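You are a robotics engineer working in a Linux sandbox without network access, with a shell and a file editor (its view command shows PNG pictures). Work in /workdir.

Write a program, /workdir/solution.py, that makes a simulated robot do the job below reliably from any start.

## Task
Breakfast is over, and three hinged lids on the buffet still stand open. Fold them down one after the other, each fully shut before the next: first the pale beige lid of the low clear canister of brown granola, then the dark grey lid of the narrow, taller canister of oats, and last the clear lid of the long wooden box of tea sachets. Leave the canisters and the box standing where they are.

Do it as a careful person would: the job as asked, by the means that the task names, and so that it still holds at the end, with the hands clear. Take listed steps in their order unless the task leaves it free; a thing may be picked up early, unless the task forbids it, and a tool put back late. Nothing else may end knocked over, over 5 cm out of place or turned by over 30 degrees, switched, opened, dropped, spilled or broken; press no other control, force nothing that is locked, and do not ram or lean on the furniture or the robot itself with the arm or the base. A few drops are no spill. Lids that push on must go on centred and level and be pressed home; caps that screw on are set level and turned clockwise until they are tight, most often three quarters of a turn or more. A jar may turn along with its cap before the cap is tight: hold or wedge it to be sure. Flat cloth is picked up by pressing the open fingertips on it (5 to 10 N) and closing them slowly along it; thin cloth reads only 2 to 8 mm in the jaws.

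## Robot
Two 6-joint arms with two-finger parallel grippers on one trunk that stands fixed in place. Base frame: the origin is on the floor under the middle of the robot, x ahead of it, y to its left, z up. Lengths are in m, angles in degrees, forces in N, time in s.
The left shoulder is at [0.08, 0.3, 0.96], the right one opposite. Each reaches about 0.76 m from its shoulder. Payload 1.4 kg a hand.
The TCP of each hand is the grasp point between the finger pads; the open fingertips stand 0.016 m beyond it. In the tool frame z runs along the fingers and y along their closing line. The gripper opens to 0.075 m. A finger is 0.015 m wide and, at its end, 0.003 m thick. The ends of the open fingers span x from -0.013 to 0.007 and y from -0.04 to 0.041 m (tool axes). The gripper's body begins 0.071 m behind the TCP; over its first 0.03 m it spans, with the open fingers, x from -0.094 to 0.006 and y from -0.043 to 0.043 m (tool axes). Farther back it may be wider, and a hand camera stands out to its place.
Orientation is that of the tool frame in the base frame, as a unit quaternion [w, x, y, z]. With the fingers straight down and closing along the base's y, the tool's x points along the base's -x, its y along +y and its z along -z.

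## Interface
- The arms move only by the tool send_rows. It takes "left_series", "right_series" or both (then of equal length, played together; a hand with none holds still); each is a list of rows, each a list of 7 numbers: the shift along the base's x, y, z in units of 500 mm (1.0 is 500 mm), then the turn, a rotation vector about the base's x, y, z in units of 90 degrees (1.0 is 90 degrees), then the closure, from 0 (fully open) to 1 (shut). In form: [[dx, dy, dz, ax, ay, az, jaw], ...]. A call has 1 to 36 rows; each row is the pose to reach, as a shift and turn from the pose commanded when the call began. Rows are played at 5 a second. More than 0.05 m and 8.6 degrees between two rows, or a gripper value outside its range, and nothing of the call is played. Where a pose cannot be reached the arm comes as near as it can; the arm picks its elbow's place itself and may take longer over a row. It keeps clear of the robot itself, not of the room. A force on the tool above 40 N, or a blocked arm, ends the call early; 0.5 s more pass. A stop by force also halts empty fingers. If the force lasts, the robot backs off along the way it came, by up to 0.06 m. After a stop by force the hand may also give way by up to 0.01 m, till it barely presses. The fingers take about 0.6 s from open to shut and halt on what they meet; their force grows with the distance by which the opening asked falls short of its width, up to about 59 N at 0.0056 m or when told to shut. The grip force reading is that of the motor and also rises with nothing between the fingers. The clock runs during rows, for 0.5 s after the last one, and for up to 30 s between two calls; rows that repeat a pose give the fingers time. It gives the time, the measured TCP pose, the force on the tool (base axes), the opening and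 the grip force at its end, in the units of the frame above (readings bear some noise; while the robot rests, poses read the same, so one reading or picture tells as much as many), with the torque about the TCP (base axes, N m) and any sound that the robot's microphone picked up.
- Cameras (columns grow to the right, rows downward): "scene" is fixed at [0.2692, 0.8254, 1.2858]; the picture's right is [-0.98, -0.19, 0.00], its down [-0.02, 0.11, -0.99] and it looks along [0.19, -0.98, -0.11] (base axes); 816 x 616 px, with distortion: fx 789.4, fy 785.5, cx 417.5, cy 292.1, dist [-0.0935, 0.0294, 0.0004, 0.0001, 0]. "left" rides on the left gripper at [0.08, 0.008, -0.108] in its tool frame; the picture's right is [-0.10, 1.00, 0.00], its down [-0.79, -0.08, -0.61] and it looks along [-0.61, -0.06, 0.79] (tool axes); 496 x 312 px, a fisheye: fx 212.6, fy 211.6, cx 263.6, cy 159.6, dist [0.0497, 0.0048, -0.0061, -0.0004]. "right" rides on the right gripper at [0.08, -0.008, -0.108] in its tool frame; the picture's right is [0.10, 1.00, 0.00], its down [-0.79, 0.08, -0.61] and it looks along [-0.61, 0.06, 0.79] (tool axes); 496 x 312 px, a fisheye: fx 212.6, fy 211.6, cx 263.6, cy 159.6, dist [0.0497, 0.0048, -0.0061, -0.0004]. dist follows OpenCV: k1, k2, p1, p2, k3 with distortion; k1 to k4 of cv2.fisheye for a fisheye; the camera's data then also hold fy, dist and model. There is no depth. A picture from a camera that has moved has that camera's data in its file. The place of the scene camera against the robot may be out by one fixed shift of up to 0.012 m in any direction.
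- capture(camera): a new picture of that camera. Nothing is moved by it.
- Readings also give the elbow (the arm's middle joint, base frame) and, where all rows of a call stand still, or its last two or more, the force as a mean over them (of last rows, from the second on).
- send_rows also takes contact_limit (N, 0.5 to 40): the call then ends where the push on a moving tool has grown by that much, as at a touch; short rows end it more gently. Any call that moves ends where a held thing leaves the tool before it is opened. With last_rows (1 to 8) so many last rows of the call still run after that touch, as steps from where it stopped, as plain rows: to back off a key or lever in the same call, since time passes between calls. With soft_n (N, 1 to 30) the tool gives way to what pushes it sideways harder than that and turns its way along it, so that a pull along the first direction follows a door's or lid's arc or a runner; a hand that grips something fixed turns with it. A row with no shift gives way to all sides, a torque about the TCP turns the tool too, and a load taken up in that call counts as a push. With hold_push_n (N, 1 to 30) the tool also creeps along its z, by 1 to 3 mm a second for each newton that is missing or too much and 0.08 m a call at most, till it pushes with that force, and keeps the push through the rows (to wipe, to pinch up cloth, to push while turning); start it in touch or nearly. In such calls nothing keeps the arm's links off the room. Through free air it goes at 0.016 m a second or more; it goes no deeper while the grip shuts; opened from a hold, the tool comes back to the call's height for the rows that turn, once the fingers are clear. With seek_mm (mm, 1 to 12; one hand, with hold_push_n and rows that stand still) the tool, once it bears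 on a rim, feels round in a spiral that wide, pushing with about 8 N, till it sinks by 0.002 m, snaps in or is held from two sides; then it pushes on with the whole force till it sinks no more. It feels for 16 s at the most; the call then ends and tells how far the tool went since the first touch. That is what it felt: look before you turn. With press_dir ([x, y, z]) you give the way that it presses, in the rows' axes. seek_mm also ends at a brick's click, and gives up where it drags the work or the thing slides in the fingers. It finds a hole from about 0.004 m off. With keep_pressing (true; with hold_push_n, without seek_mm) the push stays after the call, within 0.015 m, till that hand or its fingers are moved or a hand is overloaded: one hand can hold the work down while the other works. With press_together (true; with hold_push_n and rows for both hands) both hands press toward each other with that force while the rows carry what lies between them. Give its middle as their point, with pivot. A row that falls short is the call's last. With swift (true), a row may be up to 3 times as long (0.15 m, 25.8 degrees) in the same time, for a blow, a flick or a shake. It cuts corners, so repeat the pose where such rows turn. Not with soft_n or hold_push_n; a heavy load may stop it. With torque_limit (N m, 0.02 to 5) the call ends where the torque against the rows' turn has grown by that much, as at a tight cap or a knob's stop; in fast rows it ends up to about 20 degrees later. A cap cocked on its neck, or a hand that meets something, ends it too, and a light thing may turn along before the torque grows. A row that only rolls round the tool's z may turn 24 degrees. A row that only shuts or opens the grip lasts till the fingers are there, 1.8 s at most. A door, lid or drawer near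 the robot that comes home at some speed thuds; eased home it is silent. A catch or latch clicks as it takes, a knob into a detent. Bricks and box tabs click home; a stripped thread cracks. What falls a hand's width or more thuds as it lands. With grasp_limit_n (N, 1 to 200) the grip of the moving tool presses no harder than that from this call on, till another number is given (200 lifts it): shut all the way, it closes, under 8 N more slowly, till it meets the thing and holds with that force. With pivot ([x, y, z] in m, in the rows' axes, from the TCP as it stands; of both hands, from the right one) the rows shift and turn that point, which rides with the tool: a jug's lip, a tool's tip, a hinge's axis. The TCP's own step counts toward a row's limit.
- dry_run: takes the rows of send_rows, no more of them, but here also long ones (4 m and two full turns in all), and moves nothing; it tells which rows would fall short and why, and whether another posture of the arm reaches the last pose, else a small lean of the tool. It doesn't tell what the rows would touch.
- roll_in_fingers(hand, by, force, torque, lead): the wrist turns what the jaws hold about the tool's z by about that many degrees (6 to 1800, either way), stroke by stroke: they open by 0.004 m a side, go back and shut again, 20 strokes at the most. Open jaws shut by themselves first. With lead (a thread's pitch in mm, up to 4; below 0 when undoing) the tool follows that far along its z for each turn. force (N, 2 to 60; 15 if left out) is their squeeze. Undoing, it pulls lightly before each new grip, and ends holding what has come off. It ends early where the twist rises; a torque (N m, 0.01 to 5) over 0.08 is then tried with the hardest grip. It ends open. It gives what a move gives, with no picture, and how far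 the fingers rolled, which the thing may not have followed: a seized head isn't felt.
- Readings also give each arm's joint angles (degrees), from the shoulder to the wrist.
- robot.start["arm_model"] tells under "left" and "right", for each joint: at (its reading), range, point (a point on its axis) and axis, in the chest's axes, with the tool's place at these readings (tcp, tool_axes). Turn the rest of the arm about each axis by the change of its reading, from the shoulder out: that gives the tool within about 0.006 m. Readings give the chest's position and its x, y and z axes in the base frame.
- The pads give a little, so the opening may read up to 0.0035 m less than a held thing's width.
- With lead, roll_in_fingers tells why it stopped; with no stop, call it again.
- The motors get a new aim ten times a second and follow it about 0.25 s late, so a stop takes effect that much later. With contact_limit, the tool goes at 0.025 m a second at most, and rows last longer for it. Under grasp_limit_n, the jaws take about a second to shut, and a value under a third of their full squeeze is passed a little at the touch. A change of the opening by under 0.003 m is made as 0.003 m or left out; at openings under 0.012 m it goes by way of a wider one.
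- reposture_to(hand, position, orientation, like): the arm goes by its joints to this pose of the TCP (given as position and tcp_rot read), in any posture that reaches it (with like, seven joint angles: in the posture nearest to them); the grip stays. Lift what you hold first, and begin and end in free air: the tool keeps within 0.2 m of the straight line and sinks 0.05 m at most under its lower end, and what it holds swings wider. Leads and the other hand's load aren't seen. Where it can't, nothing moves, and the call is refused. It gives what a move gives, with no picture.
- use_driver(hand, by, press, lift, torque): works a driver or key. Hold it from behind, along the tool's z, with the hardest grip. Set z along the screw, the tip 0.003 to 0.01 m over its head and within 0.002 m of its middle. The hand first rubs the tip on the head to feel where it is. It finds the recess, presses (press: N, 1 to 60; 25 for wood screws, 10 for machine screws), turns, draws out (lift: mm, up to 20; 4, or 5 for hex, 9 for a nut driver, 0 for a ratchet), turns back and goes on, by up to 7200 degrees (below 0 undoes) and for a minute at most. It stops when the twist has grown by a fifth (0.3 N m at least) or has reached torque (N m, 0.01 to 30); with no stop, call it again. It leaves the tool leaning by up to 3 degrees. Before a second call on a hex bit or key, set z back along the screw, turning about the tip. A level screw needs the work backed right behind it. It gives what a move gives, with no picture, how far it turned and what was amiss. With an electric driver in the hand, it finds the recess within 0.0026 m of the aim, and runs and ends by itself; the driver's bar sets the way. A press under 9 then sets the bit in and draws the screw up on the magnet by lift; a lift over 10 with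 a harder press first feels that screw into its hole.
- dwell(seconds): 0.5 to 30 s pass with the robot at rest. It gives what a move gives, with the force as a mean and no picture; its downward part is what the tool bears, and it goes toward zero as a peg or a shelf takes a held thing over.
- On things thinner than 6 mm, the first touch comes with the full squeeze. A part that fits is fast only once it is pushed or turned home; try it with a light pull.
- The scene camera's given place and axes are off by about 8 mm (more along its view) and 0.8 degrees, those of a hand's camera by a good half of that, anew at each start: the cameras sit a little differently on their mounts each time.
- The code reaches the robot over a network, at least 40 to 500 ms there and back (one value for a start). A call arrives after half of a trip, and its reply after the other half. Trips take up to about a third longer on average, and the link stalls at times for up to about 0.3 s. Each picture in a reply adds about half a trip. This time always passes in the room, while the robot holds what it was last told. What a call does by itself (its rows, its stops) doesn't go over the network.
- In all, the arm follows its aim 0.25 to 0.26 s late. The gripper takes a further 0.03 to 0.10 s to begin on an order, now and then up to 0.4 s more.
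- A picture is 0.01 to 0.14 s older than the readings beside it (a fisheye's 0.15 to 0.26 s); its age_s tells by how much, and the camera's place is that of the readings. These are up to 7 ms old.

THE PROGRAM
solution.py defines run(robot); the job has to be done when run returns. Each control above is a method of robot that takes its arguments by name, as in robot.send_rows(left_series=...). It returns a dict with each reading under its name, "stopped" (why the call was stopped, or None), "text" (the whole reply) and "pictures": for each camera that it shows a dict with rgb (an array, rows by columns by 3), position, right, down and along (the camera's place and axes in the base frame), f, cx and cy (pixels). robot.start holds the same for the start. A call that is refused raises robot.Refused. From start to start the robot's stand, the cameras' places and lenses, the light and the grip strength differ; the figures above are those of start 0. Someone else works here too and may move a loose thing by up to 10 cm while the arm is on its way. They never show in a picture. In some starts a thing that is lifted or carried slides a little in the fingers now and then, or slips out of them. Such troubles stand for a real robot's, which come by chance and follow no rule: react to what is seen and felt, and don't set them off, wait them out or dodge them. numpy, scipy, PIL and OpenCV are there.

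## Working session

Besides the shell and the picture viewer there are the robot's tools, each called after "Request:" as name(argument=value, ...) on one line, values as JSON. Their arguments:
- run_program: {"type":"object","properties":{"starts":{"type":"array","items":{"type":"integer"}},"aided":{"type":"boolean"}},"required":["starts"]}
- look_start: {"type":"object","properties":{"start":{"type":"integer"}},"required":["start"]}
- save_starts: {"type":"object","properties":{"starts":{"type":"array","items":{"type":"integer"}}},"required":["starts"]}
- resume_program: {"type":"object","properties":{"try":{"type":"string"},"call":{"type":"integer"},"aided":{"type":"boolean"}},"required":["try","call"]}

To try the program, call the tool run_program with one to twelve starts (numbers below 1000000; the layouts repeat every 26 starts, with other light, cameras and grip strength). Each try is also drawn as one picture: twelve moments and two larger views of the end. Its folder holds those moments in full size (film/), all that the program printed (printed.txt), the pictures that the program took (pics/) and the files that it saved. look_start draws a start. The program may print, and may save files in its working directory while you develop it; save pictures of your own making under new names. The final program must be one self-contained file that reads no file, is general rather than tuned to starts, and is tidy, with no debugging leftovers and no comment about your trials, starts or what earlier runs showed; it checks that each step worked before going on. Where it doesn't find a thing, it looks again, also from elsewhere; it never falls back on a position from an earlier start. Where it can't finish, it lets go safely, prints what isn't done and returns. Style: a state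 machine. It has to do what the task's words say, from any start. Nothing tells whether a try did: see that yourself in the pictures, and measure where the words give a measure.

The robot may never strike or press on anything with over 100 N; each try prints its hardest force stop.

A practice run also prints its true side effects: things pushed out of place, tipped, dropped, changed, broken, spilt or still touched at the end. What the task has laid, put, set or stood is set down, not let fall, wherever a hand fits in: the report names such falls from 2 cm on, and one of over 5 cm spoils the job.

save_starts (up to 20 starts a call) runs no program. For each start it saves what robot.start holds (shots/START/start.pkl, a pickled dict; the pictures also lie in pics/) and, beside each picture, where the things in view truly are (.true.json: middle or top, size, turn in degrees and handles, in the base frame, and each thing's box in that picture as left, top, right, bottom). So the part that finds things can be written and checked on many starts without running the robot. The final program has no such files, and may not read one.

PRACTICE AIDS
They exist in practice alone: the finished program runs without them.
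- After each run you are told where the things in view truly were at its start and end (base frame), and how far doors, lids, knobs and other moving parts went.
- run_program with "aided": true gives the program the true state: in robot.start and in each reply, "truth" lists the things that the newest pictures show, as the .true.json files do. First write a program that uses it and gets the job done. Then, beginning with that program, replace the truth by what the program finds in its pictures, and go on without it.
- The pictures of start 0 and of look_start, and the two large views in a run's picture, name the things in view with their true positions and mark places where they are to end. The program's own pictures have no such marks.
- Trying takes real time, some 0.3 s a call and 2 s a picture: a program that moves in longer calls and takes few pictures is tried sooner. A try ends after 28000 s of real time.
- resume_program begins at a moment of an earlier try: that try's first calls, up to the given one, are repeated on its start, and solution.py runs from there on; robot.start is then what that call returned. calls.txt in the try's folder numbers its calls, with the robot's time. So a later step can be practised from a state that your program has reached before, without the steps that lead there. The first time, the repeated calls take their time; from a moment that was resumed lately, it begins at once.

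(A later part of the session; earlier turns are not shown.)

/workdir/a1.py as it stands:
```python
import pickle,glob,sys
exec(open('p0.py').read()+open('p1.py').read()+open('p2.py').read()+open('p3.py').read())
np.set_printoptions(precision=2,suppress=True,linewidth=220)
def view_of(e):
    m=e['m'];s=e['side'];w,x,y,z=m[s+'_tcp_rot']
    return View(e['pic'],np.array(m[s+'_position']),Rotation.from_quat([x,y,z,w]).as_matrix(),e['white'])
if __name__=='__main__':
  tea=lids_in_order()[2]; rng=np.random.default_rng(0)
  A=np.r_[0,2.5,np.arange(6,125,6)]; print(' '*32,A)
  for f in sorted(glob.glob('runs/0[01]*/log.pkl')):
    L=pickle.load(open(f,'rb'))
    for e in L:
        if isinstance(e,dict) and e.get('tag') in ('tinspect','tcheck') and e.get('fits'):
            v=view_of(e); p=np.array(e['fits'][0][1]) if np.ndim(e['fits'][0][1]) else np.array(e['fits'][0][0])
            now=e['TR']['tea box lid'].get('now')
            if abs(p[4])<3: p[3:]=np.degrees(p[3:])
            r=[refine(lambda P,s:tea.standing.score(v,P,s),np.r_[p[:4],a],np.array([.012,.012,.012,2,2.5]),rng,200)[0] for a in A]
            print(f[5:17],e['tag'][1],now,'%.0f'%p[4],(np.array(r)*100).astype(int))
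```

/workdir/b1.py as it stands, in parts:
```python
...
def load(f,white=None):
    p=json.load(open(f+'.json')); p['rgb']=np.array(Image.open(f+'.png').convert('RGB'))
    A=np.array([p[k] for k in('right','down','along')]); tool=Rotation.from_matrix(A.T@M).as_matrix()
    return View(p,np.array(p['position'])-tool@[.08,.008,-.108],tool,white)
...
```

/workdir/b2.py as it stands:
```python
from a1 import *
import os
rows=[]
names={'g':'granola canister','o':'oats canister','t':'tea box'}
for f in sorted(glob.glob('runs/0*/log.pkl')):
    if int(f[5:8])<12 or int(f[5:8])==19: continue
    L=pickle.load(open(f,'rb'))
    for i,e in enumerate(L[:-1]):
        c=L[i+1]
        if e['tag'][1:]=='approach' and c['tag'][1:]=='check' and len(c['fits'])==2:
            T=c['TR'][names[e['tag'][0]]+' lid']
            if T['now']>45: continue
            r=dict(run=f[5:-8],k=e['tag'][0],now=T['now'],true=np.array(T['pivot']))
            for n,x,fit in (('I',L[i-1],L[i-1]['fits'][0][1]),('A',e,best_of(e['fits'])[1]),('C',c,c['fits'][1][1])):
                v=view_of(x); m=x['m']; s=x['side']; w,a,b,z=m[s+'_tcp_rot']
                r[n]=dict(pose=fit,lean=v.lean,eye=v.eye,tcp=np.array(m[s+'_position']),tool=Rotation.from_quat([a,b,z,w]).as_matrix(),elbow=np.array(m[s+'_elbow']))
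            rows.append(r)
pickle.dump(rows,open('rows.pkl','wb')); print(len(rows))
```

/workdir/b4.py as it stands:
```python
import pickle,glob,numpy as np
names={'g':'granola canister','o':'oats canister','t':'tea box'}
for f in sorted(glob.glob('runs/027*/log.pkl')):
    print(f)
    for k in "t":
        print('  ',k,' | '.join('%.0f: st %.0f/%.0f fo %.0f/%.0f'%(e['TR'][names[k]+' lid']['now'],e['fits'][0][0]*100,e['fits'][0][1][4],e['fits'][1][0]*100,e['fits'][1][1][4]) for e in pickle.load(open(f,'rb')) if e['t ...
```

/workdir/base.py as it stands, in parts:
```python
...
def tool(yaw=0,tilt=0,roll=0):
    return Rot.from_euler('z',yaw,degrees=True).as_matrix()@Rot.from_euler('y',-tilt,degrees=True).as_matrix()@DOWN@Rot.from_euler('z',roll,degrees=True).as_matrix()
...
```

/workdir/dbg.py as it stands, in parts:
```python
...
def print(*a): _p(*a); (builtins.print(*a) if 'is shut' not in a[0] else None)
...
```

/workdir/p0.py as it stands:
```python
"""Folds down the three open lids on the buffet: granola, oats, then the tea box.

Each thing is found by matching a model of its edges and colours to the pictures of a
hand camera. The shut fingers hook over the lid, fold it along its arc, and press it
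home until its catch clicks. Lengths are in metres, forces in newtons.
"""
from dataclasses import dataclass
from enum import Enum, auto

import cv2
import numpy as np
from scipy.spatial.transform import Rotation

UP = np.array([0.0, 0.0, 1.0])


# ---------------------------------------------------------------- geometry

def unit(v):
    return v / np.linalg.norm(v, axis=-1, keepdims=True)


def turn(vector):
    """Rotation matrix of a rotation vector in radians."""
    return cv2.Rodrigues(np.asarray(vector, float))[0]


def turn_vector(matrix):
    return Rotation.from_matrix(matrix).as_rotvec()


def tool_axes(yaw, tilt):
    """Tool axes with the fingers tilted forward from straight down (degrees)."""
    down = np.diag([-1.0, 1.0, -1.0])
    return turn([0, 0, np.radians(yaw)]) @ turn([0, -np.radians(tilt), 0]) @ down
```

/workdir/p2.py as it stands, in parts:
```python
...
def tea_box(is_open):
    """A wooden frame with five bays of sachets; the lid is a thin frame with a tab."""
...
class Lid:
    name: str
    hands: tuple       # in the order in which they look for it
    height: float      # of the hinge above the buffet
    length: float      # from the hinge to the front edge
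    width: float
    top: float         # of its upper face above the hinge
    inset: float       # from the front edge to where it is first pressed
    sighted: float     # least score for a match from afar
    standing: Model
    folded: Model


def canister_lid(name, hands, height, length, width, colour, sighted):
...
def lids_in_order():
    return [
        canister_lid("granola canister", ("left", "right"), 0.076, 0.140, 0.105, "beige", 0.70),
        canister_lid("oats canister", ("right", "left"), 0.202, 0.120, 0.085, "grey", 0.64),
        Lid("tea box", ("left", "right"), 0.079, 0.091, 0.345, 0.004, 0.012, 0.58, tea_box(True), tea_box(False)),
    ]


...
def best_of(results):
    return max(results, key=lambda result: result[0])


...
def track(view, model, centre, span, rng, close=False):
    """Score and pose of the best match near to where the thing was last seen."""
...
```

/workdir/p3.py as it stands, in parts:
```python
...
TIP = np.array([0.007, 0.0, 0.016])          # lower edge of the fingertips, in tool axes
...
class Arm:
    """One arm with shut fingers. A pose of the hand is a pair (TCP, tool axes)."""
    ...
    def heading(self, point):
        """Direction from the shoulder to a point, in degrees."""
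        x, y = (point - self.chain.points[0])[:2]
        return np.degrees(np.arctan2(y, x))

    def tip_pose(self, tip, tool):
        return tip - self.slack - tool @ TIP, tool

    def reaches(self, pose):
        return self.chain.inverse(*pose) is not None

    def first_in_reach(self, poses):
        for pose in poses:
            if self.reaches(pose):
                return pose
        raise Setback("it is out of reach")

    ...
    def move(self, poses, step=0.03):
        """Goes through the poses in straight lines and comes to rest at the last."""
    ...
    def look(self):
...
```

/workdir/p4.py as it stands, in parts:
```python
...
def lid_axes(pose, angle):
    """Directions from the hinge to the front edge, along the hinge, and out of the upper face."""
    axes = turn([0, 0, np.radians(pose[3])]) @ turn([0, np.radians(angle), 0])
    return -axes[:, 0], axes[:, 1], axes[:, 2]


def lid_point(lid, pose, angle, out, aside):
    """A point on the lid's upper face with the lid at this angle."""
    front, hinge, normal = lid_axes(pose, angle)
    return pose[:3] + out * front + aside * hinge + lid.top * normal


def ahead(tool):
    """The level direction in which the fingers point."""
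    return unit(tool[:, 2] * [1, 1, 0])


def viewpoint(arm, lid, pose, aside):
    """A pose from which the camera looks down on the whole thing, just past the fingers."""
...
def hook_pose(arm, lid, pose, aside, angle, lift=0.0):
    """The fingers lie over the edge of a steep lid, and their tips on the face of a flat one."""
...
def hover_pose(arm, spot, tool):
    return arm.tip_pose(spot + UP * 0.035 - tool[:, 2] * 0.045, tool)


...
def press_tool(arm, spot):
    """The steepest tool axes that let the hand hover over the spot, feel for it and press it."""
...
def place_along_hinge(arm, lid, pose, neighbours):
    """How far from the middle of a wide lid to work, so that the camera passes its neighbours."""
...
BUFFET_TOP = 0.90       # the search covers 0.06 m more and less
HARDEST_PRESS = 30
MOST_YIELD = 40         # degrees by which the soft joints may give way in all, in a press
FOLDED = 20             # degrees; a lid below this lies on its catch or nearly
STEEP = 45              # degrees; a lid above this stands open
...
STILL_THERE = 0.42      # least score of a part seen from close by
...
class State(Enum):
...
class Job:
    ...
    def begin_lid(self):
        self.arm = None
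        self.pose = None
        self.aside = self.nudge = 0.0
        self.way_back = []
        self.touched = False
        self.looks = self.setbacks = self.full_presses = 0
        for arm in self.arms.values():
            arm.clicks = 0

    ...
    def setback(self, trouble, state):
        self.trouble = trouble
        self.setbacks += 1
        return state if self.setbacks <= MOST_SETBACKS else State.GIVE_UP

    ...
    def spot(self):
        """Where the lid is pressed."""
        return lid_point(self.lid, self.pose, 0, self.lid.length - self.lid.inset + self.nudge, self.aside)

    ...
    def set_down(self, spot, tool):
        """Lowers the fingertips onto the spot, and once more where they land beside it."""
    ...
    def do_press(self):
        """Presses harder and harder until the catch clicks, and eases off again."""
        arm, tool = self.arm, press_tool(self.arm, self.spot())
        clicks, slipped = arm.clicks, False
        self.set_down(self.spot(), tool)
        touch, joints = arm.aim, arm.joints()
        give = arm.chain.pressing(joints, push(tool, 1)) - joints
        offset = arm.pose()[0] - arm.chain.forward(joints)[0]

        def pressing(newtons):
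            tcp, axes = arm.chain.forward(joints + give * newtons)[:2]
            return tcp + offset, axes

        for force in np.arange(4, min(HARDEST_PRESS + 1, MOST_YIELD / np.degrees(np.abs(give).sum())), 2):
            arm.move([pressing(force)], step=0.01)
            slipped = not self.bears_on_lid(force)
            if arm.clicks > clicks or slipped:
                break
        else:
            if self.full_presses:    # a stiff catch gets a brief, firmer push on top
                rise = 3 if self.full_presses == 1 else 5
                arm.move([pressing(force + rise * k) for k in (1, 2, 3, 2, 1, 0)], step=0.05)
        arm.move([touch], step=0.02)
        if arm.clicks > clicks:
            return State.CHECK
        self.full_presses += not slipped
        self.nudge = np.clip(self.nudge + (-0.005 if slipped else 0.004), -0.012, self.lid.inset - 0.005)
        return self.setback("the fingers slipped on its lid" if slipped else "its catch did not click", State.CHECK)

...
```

Request:
run_program(starts=[26,27,28], aided=true)

```text
start 26: the program ran to its end; ended at 257 s after 100 calls; force stops 0; side effects: none; picture: runs/027_start26/film.png
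truly, at the start (base frame, m): granola canister lid middle [0.545, 0.18, 1.051], turned to 95.0 degrees (shut 0.0, open 150.0); oats canister lid middle [0.575, 0.04, 1.165], turned to 70.0 degrees (shut 0.0, open 150.0); tea box lid middle [0.692, 0.175, 1.022], turned to 65.0 degrees (shut 0.0, open 100.0); granola canister middle [0.46, 0.18, 0.938], turned -90.0 degrees; cheese slice middle [0.397, -0.493, 0.915], turned -38.0 degrees; cheese slice middle [0.399, -0.491, 0.924], turned 40.0 degrees; cheese slice middle [0.41, -0.496, 0.912], turned -64.0 degrees; cheese slice middle [0.411, -0.5, 0.921], turned 14.0 degrees; cheese slice middle [0.399, -0.511, 0.927], turned 66.0 degrees; cheese slice middle [0.401, -0.513, 0.918], turned -12.0 degrees; cheese slice middle [0.403, -0.513, 0.909], turned -90.0 degrees; cheese platter middle [0.458, -0.496, 0.908], turned -90.0 degrees; serving board middle [0.553, -0.259, 0.92], turned -90.0 degrees; cream cheese tub middle [0.518, -0.436, 0.943], turned -75.0 degrees; pineapple slice middle [0.509, 0.456, 0.913], turned -93.0 degrees; pineapple slice middle [0.514, 0.446, 0.932], turned 95.0 degrees
truly, at the end (base frame, m): granola canister lid middle [0.458, 0.18, 0.981], turned to -0.0 degrees (shut 0.0, open 150.0); oats canister lid middle [0.528, 0.04, 1.107], turned to -0.0 degrees (shut 0.0, open 150.0); tea box lid middle [0.664, 0.175, 0.98], turned to -0.0 degrees (shut 0.0, open 100.0); napkin wad middle [0.434, -0.094, 0.983], turned -90.0 degrees; napkin wad middle [0.434, -0.077, 0.98], turned -90.0 degrees; napkin wad middle [0.434, -0.059, 0.977], turned -90.0 degrees; napkin wad middle [0.434, -0.042, 0.974], turned -90.0 degrees; granola canister middle [0.46, 0.18, 0.938], turned -90.0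 degrees; napkin holder middle [0.434, -0.068, 0.97], turned -90.0 degrees; cream cheese tub lid middle [0.518, -0.436, 0.981], turned -75.0 degrees; oats canister middle [0.53, 0.04, 1.001], turned -90.0 degrees; serving board middle [0.553, -0.259, 0.92], turned -90.0 degrees; cheese slice middle [0.399, -0.491, 0.924], turned 40.0 degrees; cheese slice middle [0.397, -0.493, 0.915], turned -38.0 degrees; cheese slice middle [0.411, -0.5, 0.921], turned 14.0 degrees; cheese slice middle [0.399, -0.511, 0.927], turned 66.0 degrees
truly, parts that move: granola canister lid turns from 0 (shut) to 150 (open) degrees: 95 at the start, 0 to 95 on the way, -0 at the end; oats canister lid turns from 0 (shut) to 150 (open) degrees: 70 at the start, -0 to 70 on the way, -0 at the end; tea box lid turns from 0 (shut) to 100 (open) degrees: 65 at the start, -0 to 65 on the way, -0 at the end
RA 
FI 133 IN 123 AP 68 68 FO CH 44 77 PR CH 45 84 WI 
FI 83 IN 80 AP 67 67 FO CH 35 84 PR CH 29 86 WI 
FI 67 IN 91 AP 67 67 98 92 87 95 85 96 84 90 80 97 81 94 83 99 FO CH 84 99 PR CH 78 97 WI

start 27: the program ran to its end; ended at 234 s after 97 calls; force stops 0; side effects: none; picture: runs/027_start27/film.png
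truly, at the start (base frame, m): granola canister lid middle [0.595, 0.08, 1.051], turned to 95.0 degrees (shut 0.0, open 150.0); oats canister lid middle [0.625, -0.06, 1.165], turned to 70.0 degrees (shut 0.0, open 150.0); tea box lid middle [0.742, 0.075, 1.022], turned to 65.0 degrees (shut 0.0, open 100.0); napkin wad middle [0.484, -0.194, 0.983], turned -90.0 degrees; napkin holder middle [0.484, -0.168, 0.97], turned -90.0 degrees; napkin wad middle [0.484, -0.177, 0.98], turned -90.0 degrees; napkin wad middle [0.484, -0.159, 0.977], turned -90.0 degrees; napkin wad middle [0.484, -0.142, 0.974], turned -90.0 degrees; pineapple slice middle [0.559, 0.356, 0.913], turned -93.0 degrees; pineapple slice middle [0.564, 0.346, 0.932], turned 95.0 degrees; pineapple slice middle [0.553, 0.446, 0.951], turned -89.0 degrees; pineapple slice middle [0.555, 0.457, 0.913], turned -88.0 degrees; granola canister middle [0.51, 0.08, 0.938], turned -90.0 degrees; serving board middle [0.603, -0.359, 0.92], turned -90.0 degrees; pineapple slice middle [0.56, 0.458, 0.932], turned -85.0 degrees; pineapple slice middle [0.613, 0.345, 0.913], turned -92.0 degrees
truly, at the end (base frame, m): granola canister lid middle [0.508, 0.08, 0.981], turned to -0.0 degrees (shut 0.0, open 150.0); oats canister lid middle [0.578, -0.06, 1.107], turned to -0.0 degrees (shut 0.0, open 150.0); tea box lid middle [0.714, 0.075, 0.98], turned to -0.0 degrees (shut 0.0, open 100.0); napkin wad middle [0.484, -0.194, 0.983], turned -90.0 degrees; napkin wad middle [0.484, -0.177, 0.98], turned -90.0 degrees; napkin wad middle [0.484, -0.159, 0.977], turned -90.0 degrees; napkin wad middle [0.484, -0.142, 0.974], turned -90.0 degrees; napkin holder middle [0.484, -0.168, 0.97], turned -90.0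 degrees; granola canister middle [0.51, 0.08, 0.938], turned -90.0 degrees; oats canister middle [0.58, -0.06, 1.001], turned -90.0 degrees; pineapple slice middle [0.564, 0.346, 0.932], turned 95.0 degrees; sugar sachet middle [0.629, -0.149, 0.972], turned -89.0 degrees; sugar sachet middle [0.629, -0.149, 0.967], turned -90.0 degrees; pineapple slice middle [0.559, 0.356, 0.913], turned -93.0 degrees; sugar sachet middle [0.629, -0.149, 0.962], turned -89.0 degrees; pineapple slice middle [0.553, 0.446, 0.951], turned -89.0 degrees
truly, parts that move: granola canister lid turns from 0 (shut) to 150 (open) degrees: 95 at the start, -0 to 95 on the way, -0 at the end; oats canister lid turns from 0 (shut) to 150 (open) degrees: 70 at the start, -0 to 70 on the way, -0 at the end; tea box lid turns from 0 (shut) to 100 (open) degrees: 65 at the start, -0 to 65 on the way, -0 at the end
RA 
FI 132 IN 113 AP 84 84 FO CH 30 67 PR CH 33 77 WI 
FI 84 IN 82 AP 72 72 FO CH 27 83 PR CH 27 85 WI 
FI 60 IN 94 AP 68 68 91 86 90 85 93 93 86 96 84 98 83 95 83 91 FO CH 80 91 PR CH 78 92 WI

start 28: the program ran to its end; ended at 232 s after 98 calls; force stops 0; side effects: none; picture: runs/027_start28/film.png
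truly, at the start (base frame, m): granola canister lid middle [0.545, 0.13, 1.051], turned to 95.0 degrees (shut 0.0, open 150.0); oats canister lid middle [0.575, -0.01, 1.165], turned to 70.0 degrees (shut 0.0, open 150.0); tea box lid middle [0.692, 0.125, 1.022], turned to 65.0 degrees (shut 0.0, open 100.0); napkin wad middle [0.434, -0.144, 0.983], turned -90.0 degrees; napkin holder middle [0.434, -0.118, 0.97], turned -90.0 degrees; granola canister middle [0.46, 0.13, 0.938], turned -90.0 degrees; pineapple slice middle [0.509, 0.406, 0.913], turned -93.0 degrees; napkin wad middle [0.434, -0.127, 0.98], turned -90.0 degrees; pineapple slice middle [0.514, 0.396, 0.932], turned 95.0 degrees; napkin wad middle [0.434, -0.109, 0.977], turned -90.0 degrees; serving board middle [0.553, -0.309, 0.92], turned -90.0 degrees; napkin wad middle [0.434, -0.092, 0.974], turned -90.0 degrees; cheese slice middle [0.399, -0.541, 0.924], turned 40.0 degrees; cheese slice middle [0.397, -0.543, 0.915], turned -38.0 degrees; cheese slice middle [0.41, -0.546, 0.912], turned -64.0 degrees; cheese slice middle [0.411, -0.55, 0.921], turned 14.0 degrees
truly, at the end (base frame, m): granola canister lid middle [0.458, 0.13, 0.981], turned to -0.0 degrees (shut 0.0, open 150.0); oats canister lid middle [0.528, -0.01, 1.107], turned to -0.0 degrees (shut 0.0, open 150.0); tea box lid middle [0.664, 0.125, 0.98], turned to -0.0 degrees (shut 0.0, open 100.0); napkin wad middle [0.434, -0.144, 0.983], turned -90.0 degrees; napkin wad middle [0.434, -0.127, 0.98], turned -90.0 degrees; napkin wad middle [0.434, -0.109, 0.977], turned -90.0 degrees; napkin wad middle [0.434, -0.092, 0.974], turned -90.0 degrees; napkin holder middle [0.434, -0.118, 0.97], turned -90.0 degrees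; granola canister middle [0.46, 0.13, 0.938], turned -90.0 degrees; oats canister middle [0.53, -0.01, 1.001], turned -90.0 degrees; serving board middle [0.553, -0.309, 0.92], turned -90.0 degrees; sugar sachet middle [0.579, -0.099, 0.972], turned -89.0 degrees; sugar sachet middle [0.579, -0.099, 0.967], turned -90.0 degrees; pineapple slice middle [0.514, 0.396, 0.932], turned 95.0 degrees; sugar sachet middle [0.579, -0.099, 0.962], turned -89.0 degrees; sugar sachet middle [0.579, -0.099, 0.957], turned -89.0 degrees
truly, parts that move: granola canister lid turns from 0 (shut) to 150 (open) degrees: 95 at the start, -0 to 95 on the way, -0 at the end; oats canister lid turns from 0 (shut) to 150 (open) degrees: 70 at the start, -0 to 70 on the way, -0 at the end; tea box lid turns from 0 (shut) to 100 (open) degrees: 65 at the start, -0 to 65 on the way, -0 at the end
RA 
FI 125 IN 126 AP 81 81 FO CH 42 75 PR CH 41 81 WI 
FI 97 IN 87 AP 75 75 FO CH 32 83 PR CH 24 79 WI 
FI 72 IN 98 AP 70 70 101 96 105 105 91 98 91 98 91 97 84 96 83 95 FO CH 85 100 PR CH 84 101 WI
```

```bash
cd /workdir && cp final_v1.py solution.py && sed -i 's/026/027/; s/for k in .got./for k in "t"/' b4.py && python b4.py
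```

```text
runs/027_start26/log.pkl
   t 46: st 98/45 fo 92/-3 | 29: st 87/84 fo 95/-3 | 28: st 85/102 fo 96/-3 | 19: st 84/84 fo 90/-3 | 9: st 80/85 fo 97/9 | 9: st 81/85 fo 94/9 | 3: st 83/84 fo 99/2 | 3: st 84/83 fo 99/3 | -0: st 78/83 fo 97/-0
runs/027_start27/log.pkl
   t 53: st 91/54 fo 86/-3 | 45: st 90/44 fo 85/-3 | 39: st 93/39 fo 93/39 | 34: st 86/38 fo 96/34 | 30: st 84/85 fo 98/30 | 26: st 83/85 fo 95/27 | 13: st 83/87 fo 91/-3 | 3: st 80/86 fo 91/3 | -0: st 78/81 fo 92/-0
runs/027_start28/log.pkl
   t 51: st 101/51 fo 96/-3 | 41: st 105/41 fo 105/41 | 30: st 91/82 fo 98/-3 | 26: st 91/82 fo 98/-3 | 24: st 91/82 fo 97/-3 | 12: st 84/42 fo 96/12 | 12: st 83/83 fo 95/12 | 3: st 85/87 fo 100/3 | -0: st 84/84 fo 101/-0
```

```bash
cd /workdir && OMP_NUM_THREADS=1 python b2.py && cat > b5.py <<'EOF'
from a1 import *
rows=pickle.load(open('rows.pkl','rb'))
def raw(x): return x['pose'][:3]-(x['lean']-np.eye(3))@(x['tcp']+x['tool']@TIP-x['eye'])
for k in 'got':
    d=np.array([raw(r['A'])-raw(r['I']) for r in rows if r['k']==k])*1e3
    p=np.array([r['A']['pose'][:3]-r['I']['pose'][:3] for r in rows if r['k']==k])*1e3
    print(k,len(d),'raw horiz',np.sort(np.linalg.norm(d[:,:2],axis=1))[-4:].round(),'z',d[:,2].min().round(),d[:,2].max().round(),'pose horiz',np.sort(np.linalg.norm(p[:,:2],axis=1))[-4:].round())
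EOF
python b5.py; sed -n '/def hook_pose/,/def hover_pose/p;/def do_approach/,/def bears_on_lid/p' p4.py
```

```text
57
g 21 raw horiz [11. 12. 12. 14.] z -6.0 10.0 pose horiz [13. 14. 15. 17.]
o 19 raw horiz [14. 14. 17. 19.] z -6.0 9.0 pose horiz [14. 14. 15. 15.]
t 17 raw horiz [10. 11. 16. 19.] z -4.0 9.0 pose horiz [12. 12. 12. 13.]
def hook_pose(arm, lid, pose, aside, angle, lift=0.0):
    """The fingers lie over the edge of a steep lid, and their tips on the face of a flat one."""
    steep = np.interp(angle, [12, 45], [0, 1])
    edge = lid_point(lid, pose, angle, lid.length + 0.005 * steep, aside) + UP * lift
    front, _, normal = lid_axes(pose, angle)
    overlap = 0.024 + 0.008 * steep

    def tilted(tilt):
        tool = tool_axes(arm.heading(edge), tilt)
        over = np.clip(0.5 + tool[:, 2] @ normal / 0.3, 0, 1)
        return arm.tip_pose(edge + overlap * (over * tool[:, 2] - (1 - over) * front), tool)

    return arm.first_in_reach(tilted(tilt) for tilt in range(12, 110, 2))


def hover_pose(arm, spot, tool):
    def do_approach(self):
        """Stops just short of the lid and makes sure that it still stands there."""
        arm = self.arm
        tcp, tool = hook_pose(arm, self.lid, self.pose, self.aside, self.pose[4] + 8, 0.04)
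        tcp = tcp - 0.09 * ahead(tool)
        arm.move([arm.first_in_reach((tcp, tool @ turn([0, -np.radians(more), 0])) for more in range(0, 40, 2))])
        view, spans = arm.look(), np.array([[reach, reach, 0.02, 5, 0] for reach in (0.025, 0.11)])
        score, pose = best_of(track(view, self.lid.standing, self.pose, span, self.rng, close=True) for span in spans)
        if score < STILL_THERE or np.linalg.norm(pose[:3] - self.pose[:3]) > 0.035:
            return self.setback("it was not where it had been seen", State.INSPECT)
        self.pose = pose
        return State.FOLD

    def do_fold(self):
        """Hooks the fingers over the lid and leads it down along its arc."""
        arm, angle = self.arm, max(self.pose[4], STEEP)
        above = hook_pose(arm, self.lid, self.pose, self.aside, angle + 8, 0.04)
        arc = [hook_pose(arm, self.lid, self.pose, self.aside, a) for a in np.linspace(angle + 13, -1, 16)]
        self.touched, arm.clicks = True, 0
        arm.move([above])
        arm.move(arc, step=0.01)
        return State.CHECK

    def do_check(self):
        """Hovers over the lid and looks whether it is still open, folded or shut."""
        arm = self.arm
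        arm.move([hover_pose(arm, self.spot(), press_tool(arm, self.spot()))])
        score, pose = self.best_fit(arm.look(), track, NEAR)
        if score < STAYED or pose[4] > FOLDED:
            return self.setback("its lid did not fold down", State.INSPECT)
        self.pose = pose
        flush = self.full_presses >= 5 and pose[4] < 1.2
        return State.WITHDRAW if (arm.clicks and pose[4] < 6) or flush else State.PRESS

    def set_down(self, spot, tool):
        """Lowers the fingertips onto the spot, and once more where they land beside it."""
        arm = self.arm
        shift, clear = np.zeros(3), UP * (0.016 + self.lid.length * np.sin(np.radians(self.pose[4])))
        for _ in range(3):
            arm.move([arm.tip_pose(spot + shift + up, tool) for up in (clear, -UP * 0.004)], step=0.008)
            miss = (spot - arm.tip()) * [1, 1, 0]
            if np.linalg.norm(miss) < 0.004:
                break
            shift, clear = np.clip(shift + miss, -0.012, 0.012), UP * 0.02

    def bears_on_lid(self, force):
```

```bash
cd /workdir && cp p4.py p4_v4.py && cp p2.py p2_v4.py && python - <<'EOF'
def rep(s,a,b):
    assert s.count(a)==1,(a,s.count(a)); return s.replace(a,b)
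s=open('p4.py').read()
s=rep(s,"self.pose[4] + 8, 0.04)\n        tcp = tcp","self.pose[4] + 8, HEADROOM)\n        tcp = tcp")
old=s[s.index("        view, spans = arm.look(), np.array"):s.index("    def do_check")]
s=rep(s,old,'''        slack, view = arm.slack, arm.look()
        spans = np.array([[reach, reach, 0.02, 5, 0] for reach in (0.025, 0.11)])
        score, pose = best_of(track(view, self.lid.standing, self.pose, span, self.rng, close=True) for span in spans)
        if score < STILL_THERE or np.linalg.norm(pose[:2] - self.pose[:2]) > 0.028:
            return self.setback("it was not where it had been seen", State.INSPECT)
        self.offset = pose - self.pose + np.r_[slack - arm.slack, 0, 0]
        arm.slack = slack
        return State.FOLD

    def lead_down(self, start, end, offset=0.0):
        """Hooks the fingers over a lid that stands at up to one angle and leads it down to another.

        The arm's error changes with its posture, so an offset seen up at the standing lid fades on the way.
        """
        def hook(angle, lift=0.0):
            pose = self.pose + offset * np.interp(angle, [25, 55], [0, 1])
            return hook_pose(self.arm, self.lid, pose, self.aside, angle, lift)

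        above, arc = hook(start + 8, HEADROOM), [hook(angle) for angle in np.linspace(start + 13, end, 16)]
        self.arm.move([above])
        self.arm.move(arc, step=0.01)

    def do_fold(self):
        """Leads the lid down along its arc until it lies on its catch."""
        self.touched, self.arm.clicks = True, 0
        self.lead_down(max(self.pose[4], STEEP), -1, self.offset)
        return State.CHECK

''')
s=rep(s,'''        self.pose = pose
        if moved > 0.06:''','''        self.pose, self.offset = pose, 0.0
        if moved > 0.06:''')
s=rep(s,"self.aside = self.nudge = 0.0","self.aside = self.nudge = self.offset = 0.0")
s=rep(s,'''        self.set_down(self.spot(), tool)
''','''        if self.lid.see_through:    # ajar, such a lid looks much as it does lying flat
            self.lead_down(30, 8)
        self.set_down(self.spot(), tool)
''')
s=rep(s,"HARDEST_PRESS = 30\n","HEADROOM = 0.055        # by which the hand passes over a standing lid and its tab\nHARDEST_PRESS = 30\n")
open('p4.py','w').write(s)
s=open('p2.py').read()
s=rep(s,"    folded: Model\n","    folded: Model\n    see_through: bool = False\n")
s=rep(s,'''0.004, 0.012, 0.58, tea_box(True), tea_box(False)),''','''0.004, 0.012, 0.58,
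            tea_box(True), tea_box(False), see_through=True),''')
s=s.replace("trial","rival")
open('p2.py','w').write(s)
EOF
cat p0.py p1.py p2.py p3.py p4.py > cand.py && cat > b6.py <<'EOF'
import pickle, numpy as np, cand as c
class R: pass
rng=np.random.default_rng(0); lids=c.lids_in_order()
for st,g in ((0,(.533,.18)),(1,(.583,.08)),(2,(.533,.13))):
    r=R(); r.start=pickle.load(open(f'shots/{st}/start.pkl','rb')); g=np.array(g)
    P=[np.r_[g,.976],np.r_[g+(.06,-.14),1.102],np.r_[g+(.178,-.006),.979]]; shut=[]
    for lid,p,a in zip(lids,P,(95,70,65)):
        arm=c.Arm(r,lid.hands[0]); bad={}; tl=[]
        for k in range(12):
            pose=np.r_[p+rng.uniform(-.018,.018,3),rng.uniform(-3,3),a+rng.uniform(-2,2)]; arm.slack=rng.uniform(-1,1,3)*[.005,.003,.016]
            aside=c.place_along_hinge(arm,lid,pose,shut)
            try:
                w='view'; v=c.viewpoint(arm,lid,pose,aside)
                w='above'; ab=c.hook_pose(arm,lid,pose,aside,pose[4]+8,c.HEADROOM); tcp,tool=ab; tl.append(np.degrees(np.arccos(-tool[2,2])))
                w='appr'; ap=arm.first_in_reach((tcp-.09*c.ahead(tool),tool@c.turn([0,-np.radians(m),0])) for m in range(0,40,2))
                w='arc'; arc=[c.hook_pose(arm,lid,pose,aside,x) for x in np.linspace(pose[4]+13,-1,6)]
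                legs=[(v,ap),(ap,ab),(ab,arc[0])]
                if lid.see_through:
                    w='sweep'; sp=c.lid_point(lid,pose,0,lid.length-lid.inset,aside); h=c.hover_pose(arm,sp,c.press_tool(arm,sp))
                    s0=c.hook_pose(arm,lid,pose,aside,38,c.HEADROOM); legs+=[(h,s0),(s0,c.hook_pose(arm,lid,pose,aside,43))]
                for n,((t0,R0),(t1,R1)) in enumerate(legs):
                    lo,hi=arm.chain.low.copy(),arm.chain.high.copy(); arm.chain.low=lo-np.radians(1.9); arm.chain.high=hi+np.radians(1.9)
                    ok=all(arm.reaches((t0+(t1-t0)*f,c.turn(c.turn_vector(R1@R0.T)*f)@R0)) for f in (.25,.5,.75)); arm.chain.low,arm.chain.high=lo,hi
                    if not ok: bad['leg%d'%n]=bad.get('leg%d'%n,0)+1
            except c.Setback: bad[w]=bad.get(w,0)+1
        print(st,lid.name,bad,'tilt above %.0f-%.0f'%(min(tl),max(tl))); shut.append((lid,np.r_[p,0,0]))
EOF
OMP_NUM_THREADS=1 python b6.py
```

```text
0 granola canister {} tilt above 54-64
0 oats canister {} tilt above 94-106
0 tea box {} tilt above 64-78
1 granola canister {} tilt above 70-76
1 oats canister {} tilt above 88-104
1 tea box {} tilt above 76-90
2 granola canister {} tilt above 56-68
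2 oats canister {} tilt above 88-100
2 tea box {} tilt above 64-72
```

```bash
cd /workdir && python - <<'EOF'
def rep(s,a,b):
    assert s.count(a)==1,(a,s.count(a)); return s.replace(a,b)
s=open('p4.py').read()
old=s[s.index("def hook_pose"):s.index("def hover_pose")]
s=rep(s,old,'''def hook_pose(arm, lid, pose, aside, angle, lifted=False):
    """The fingers lie over the edge of a steep lid, and their tips on the face of a flat one."""
    steep = np.interp(angle, [12, 45], [0, 1])
    edge = lid_point(lid, pose, angle, lid.length + 0.005 * steep, aside)
    front, _, normal = lid_axes(pose, angle)
    overlap = 0.024 + 0.008 * steep

    def tilted(tilt):
        tool = tool_axes(arm.heading(edge), tilt)
        over = np.clip(0.5 + tool[:, 2] @ normal / 0.3, 0, 1)
        tip = edge + overlap * (over * tool[:, 2] - (1 - over) * front)
        if lifted:
            tip[2] = edge[2] + HEADROOM
        return arm.tip_pose(tip, tool)

    return arm.first_in_reach(tilted(tilt) for tilt in range(12, 120, 2))


''')
s=rep(s,"self.pose[4] + 8, HEADROOM)","self.pose[4] + 8, lifted=True)")
s=rep(s,"def hook(angle, lift=0.0):","def hook(angle, lifted=False):")
s=rep(s,"self.aside, angle, lift)","self.aside, angle, lifted)")
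s=rep(s,"hook(start + 8, HEADROOM)","hook(start + 8, lifted=True)")
s=rep(s,"HEADROOM = 0.055        # by which the hand passes over a standing lid and its tab","HEADROOM = 0.04         # by which the fingertips pass over the edge of a standing lid")
open('p4.py','w').write(s)
EOF
cat p0.py p1.py p2.py p3.py p4.py > cand.py && sed -i 's/c.HEADROOM/True/g' b6.py && OMP_NUM_THREADS=1 python b6.py && cat cand.py dbg.py > solution.py
```

```text
0 granola canister {} tilt above 54-64
0 oats canister {} tilt above 90-100
0 tea box {} tilt above 64-76
1 granola canister {} tilt above 68-76
1 oats canister {} tilt above 86-100
1 tea box {} tilt above 74-88
2 granola canister {} tilt above 56-66
2 oats canister {} tilt above 86-96
2 tea box {} tilt above 64-72
```

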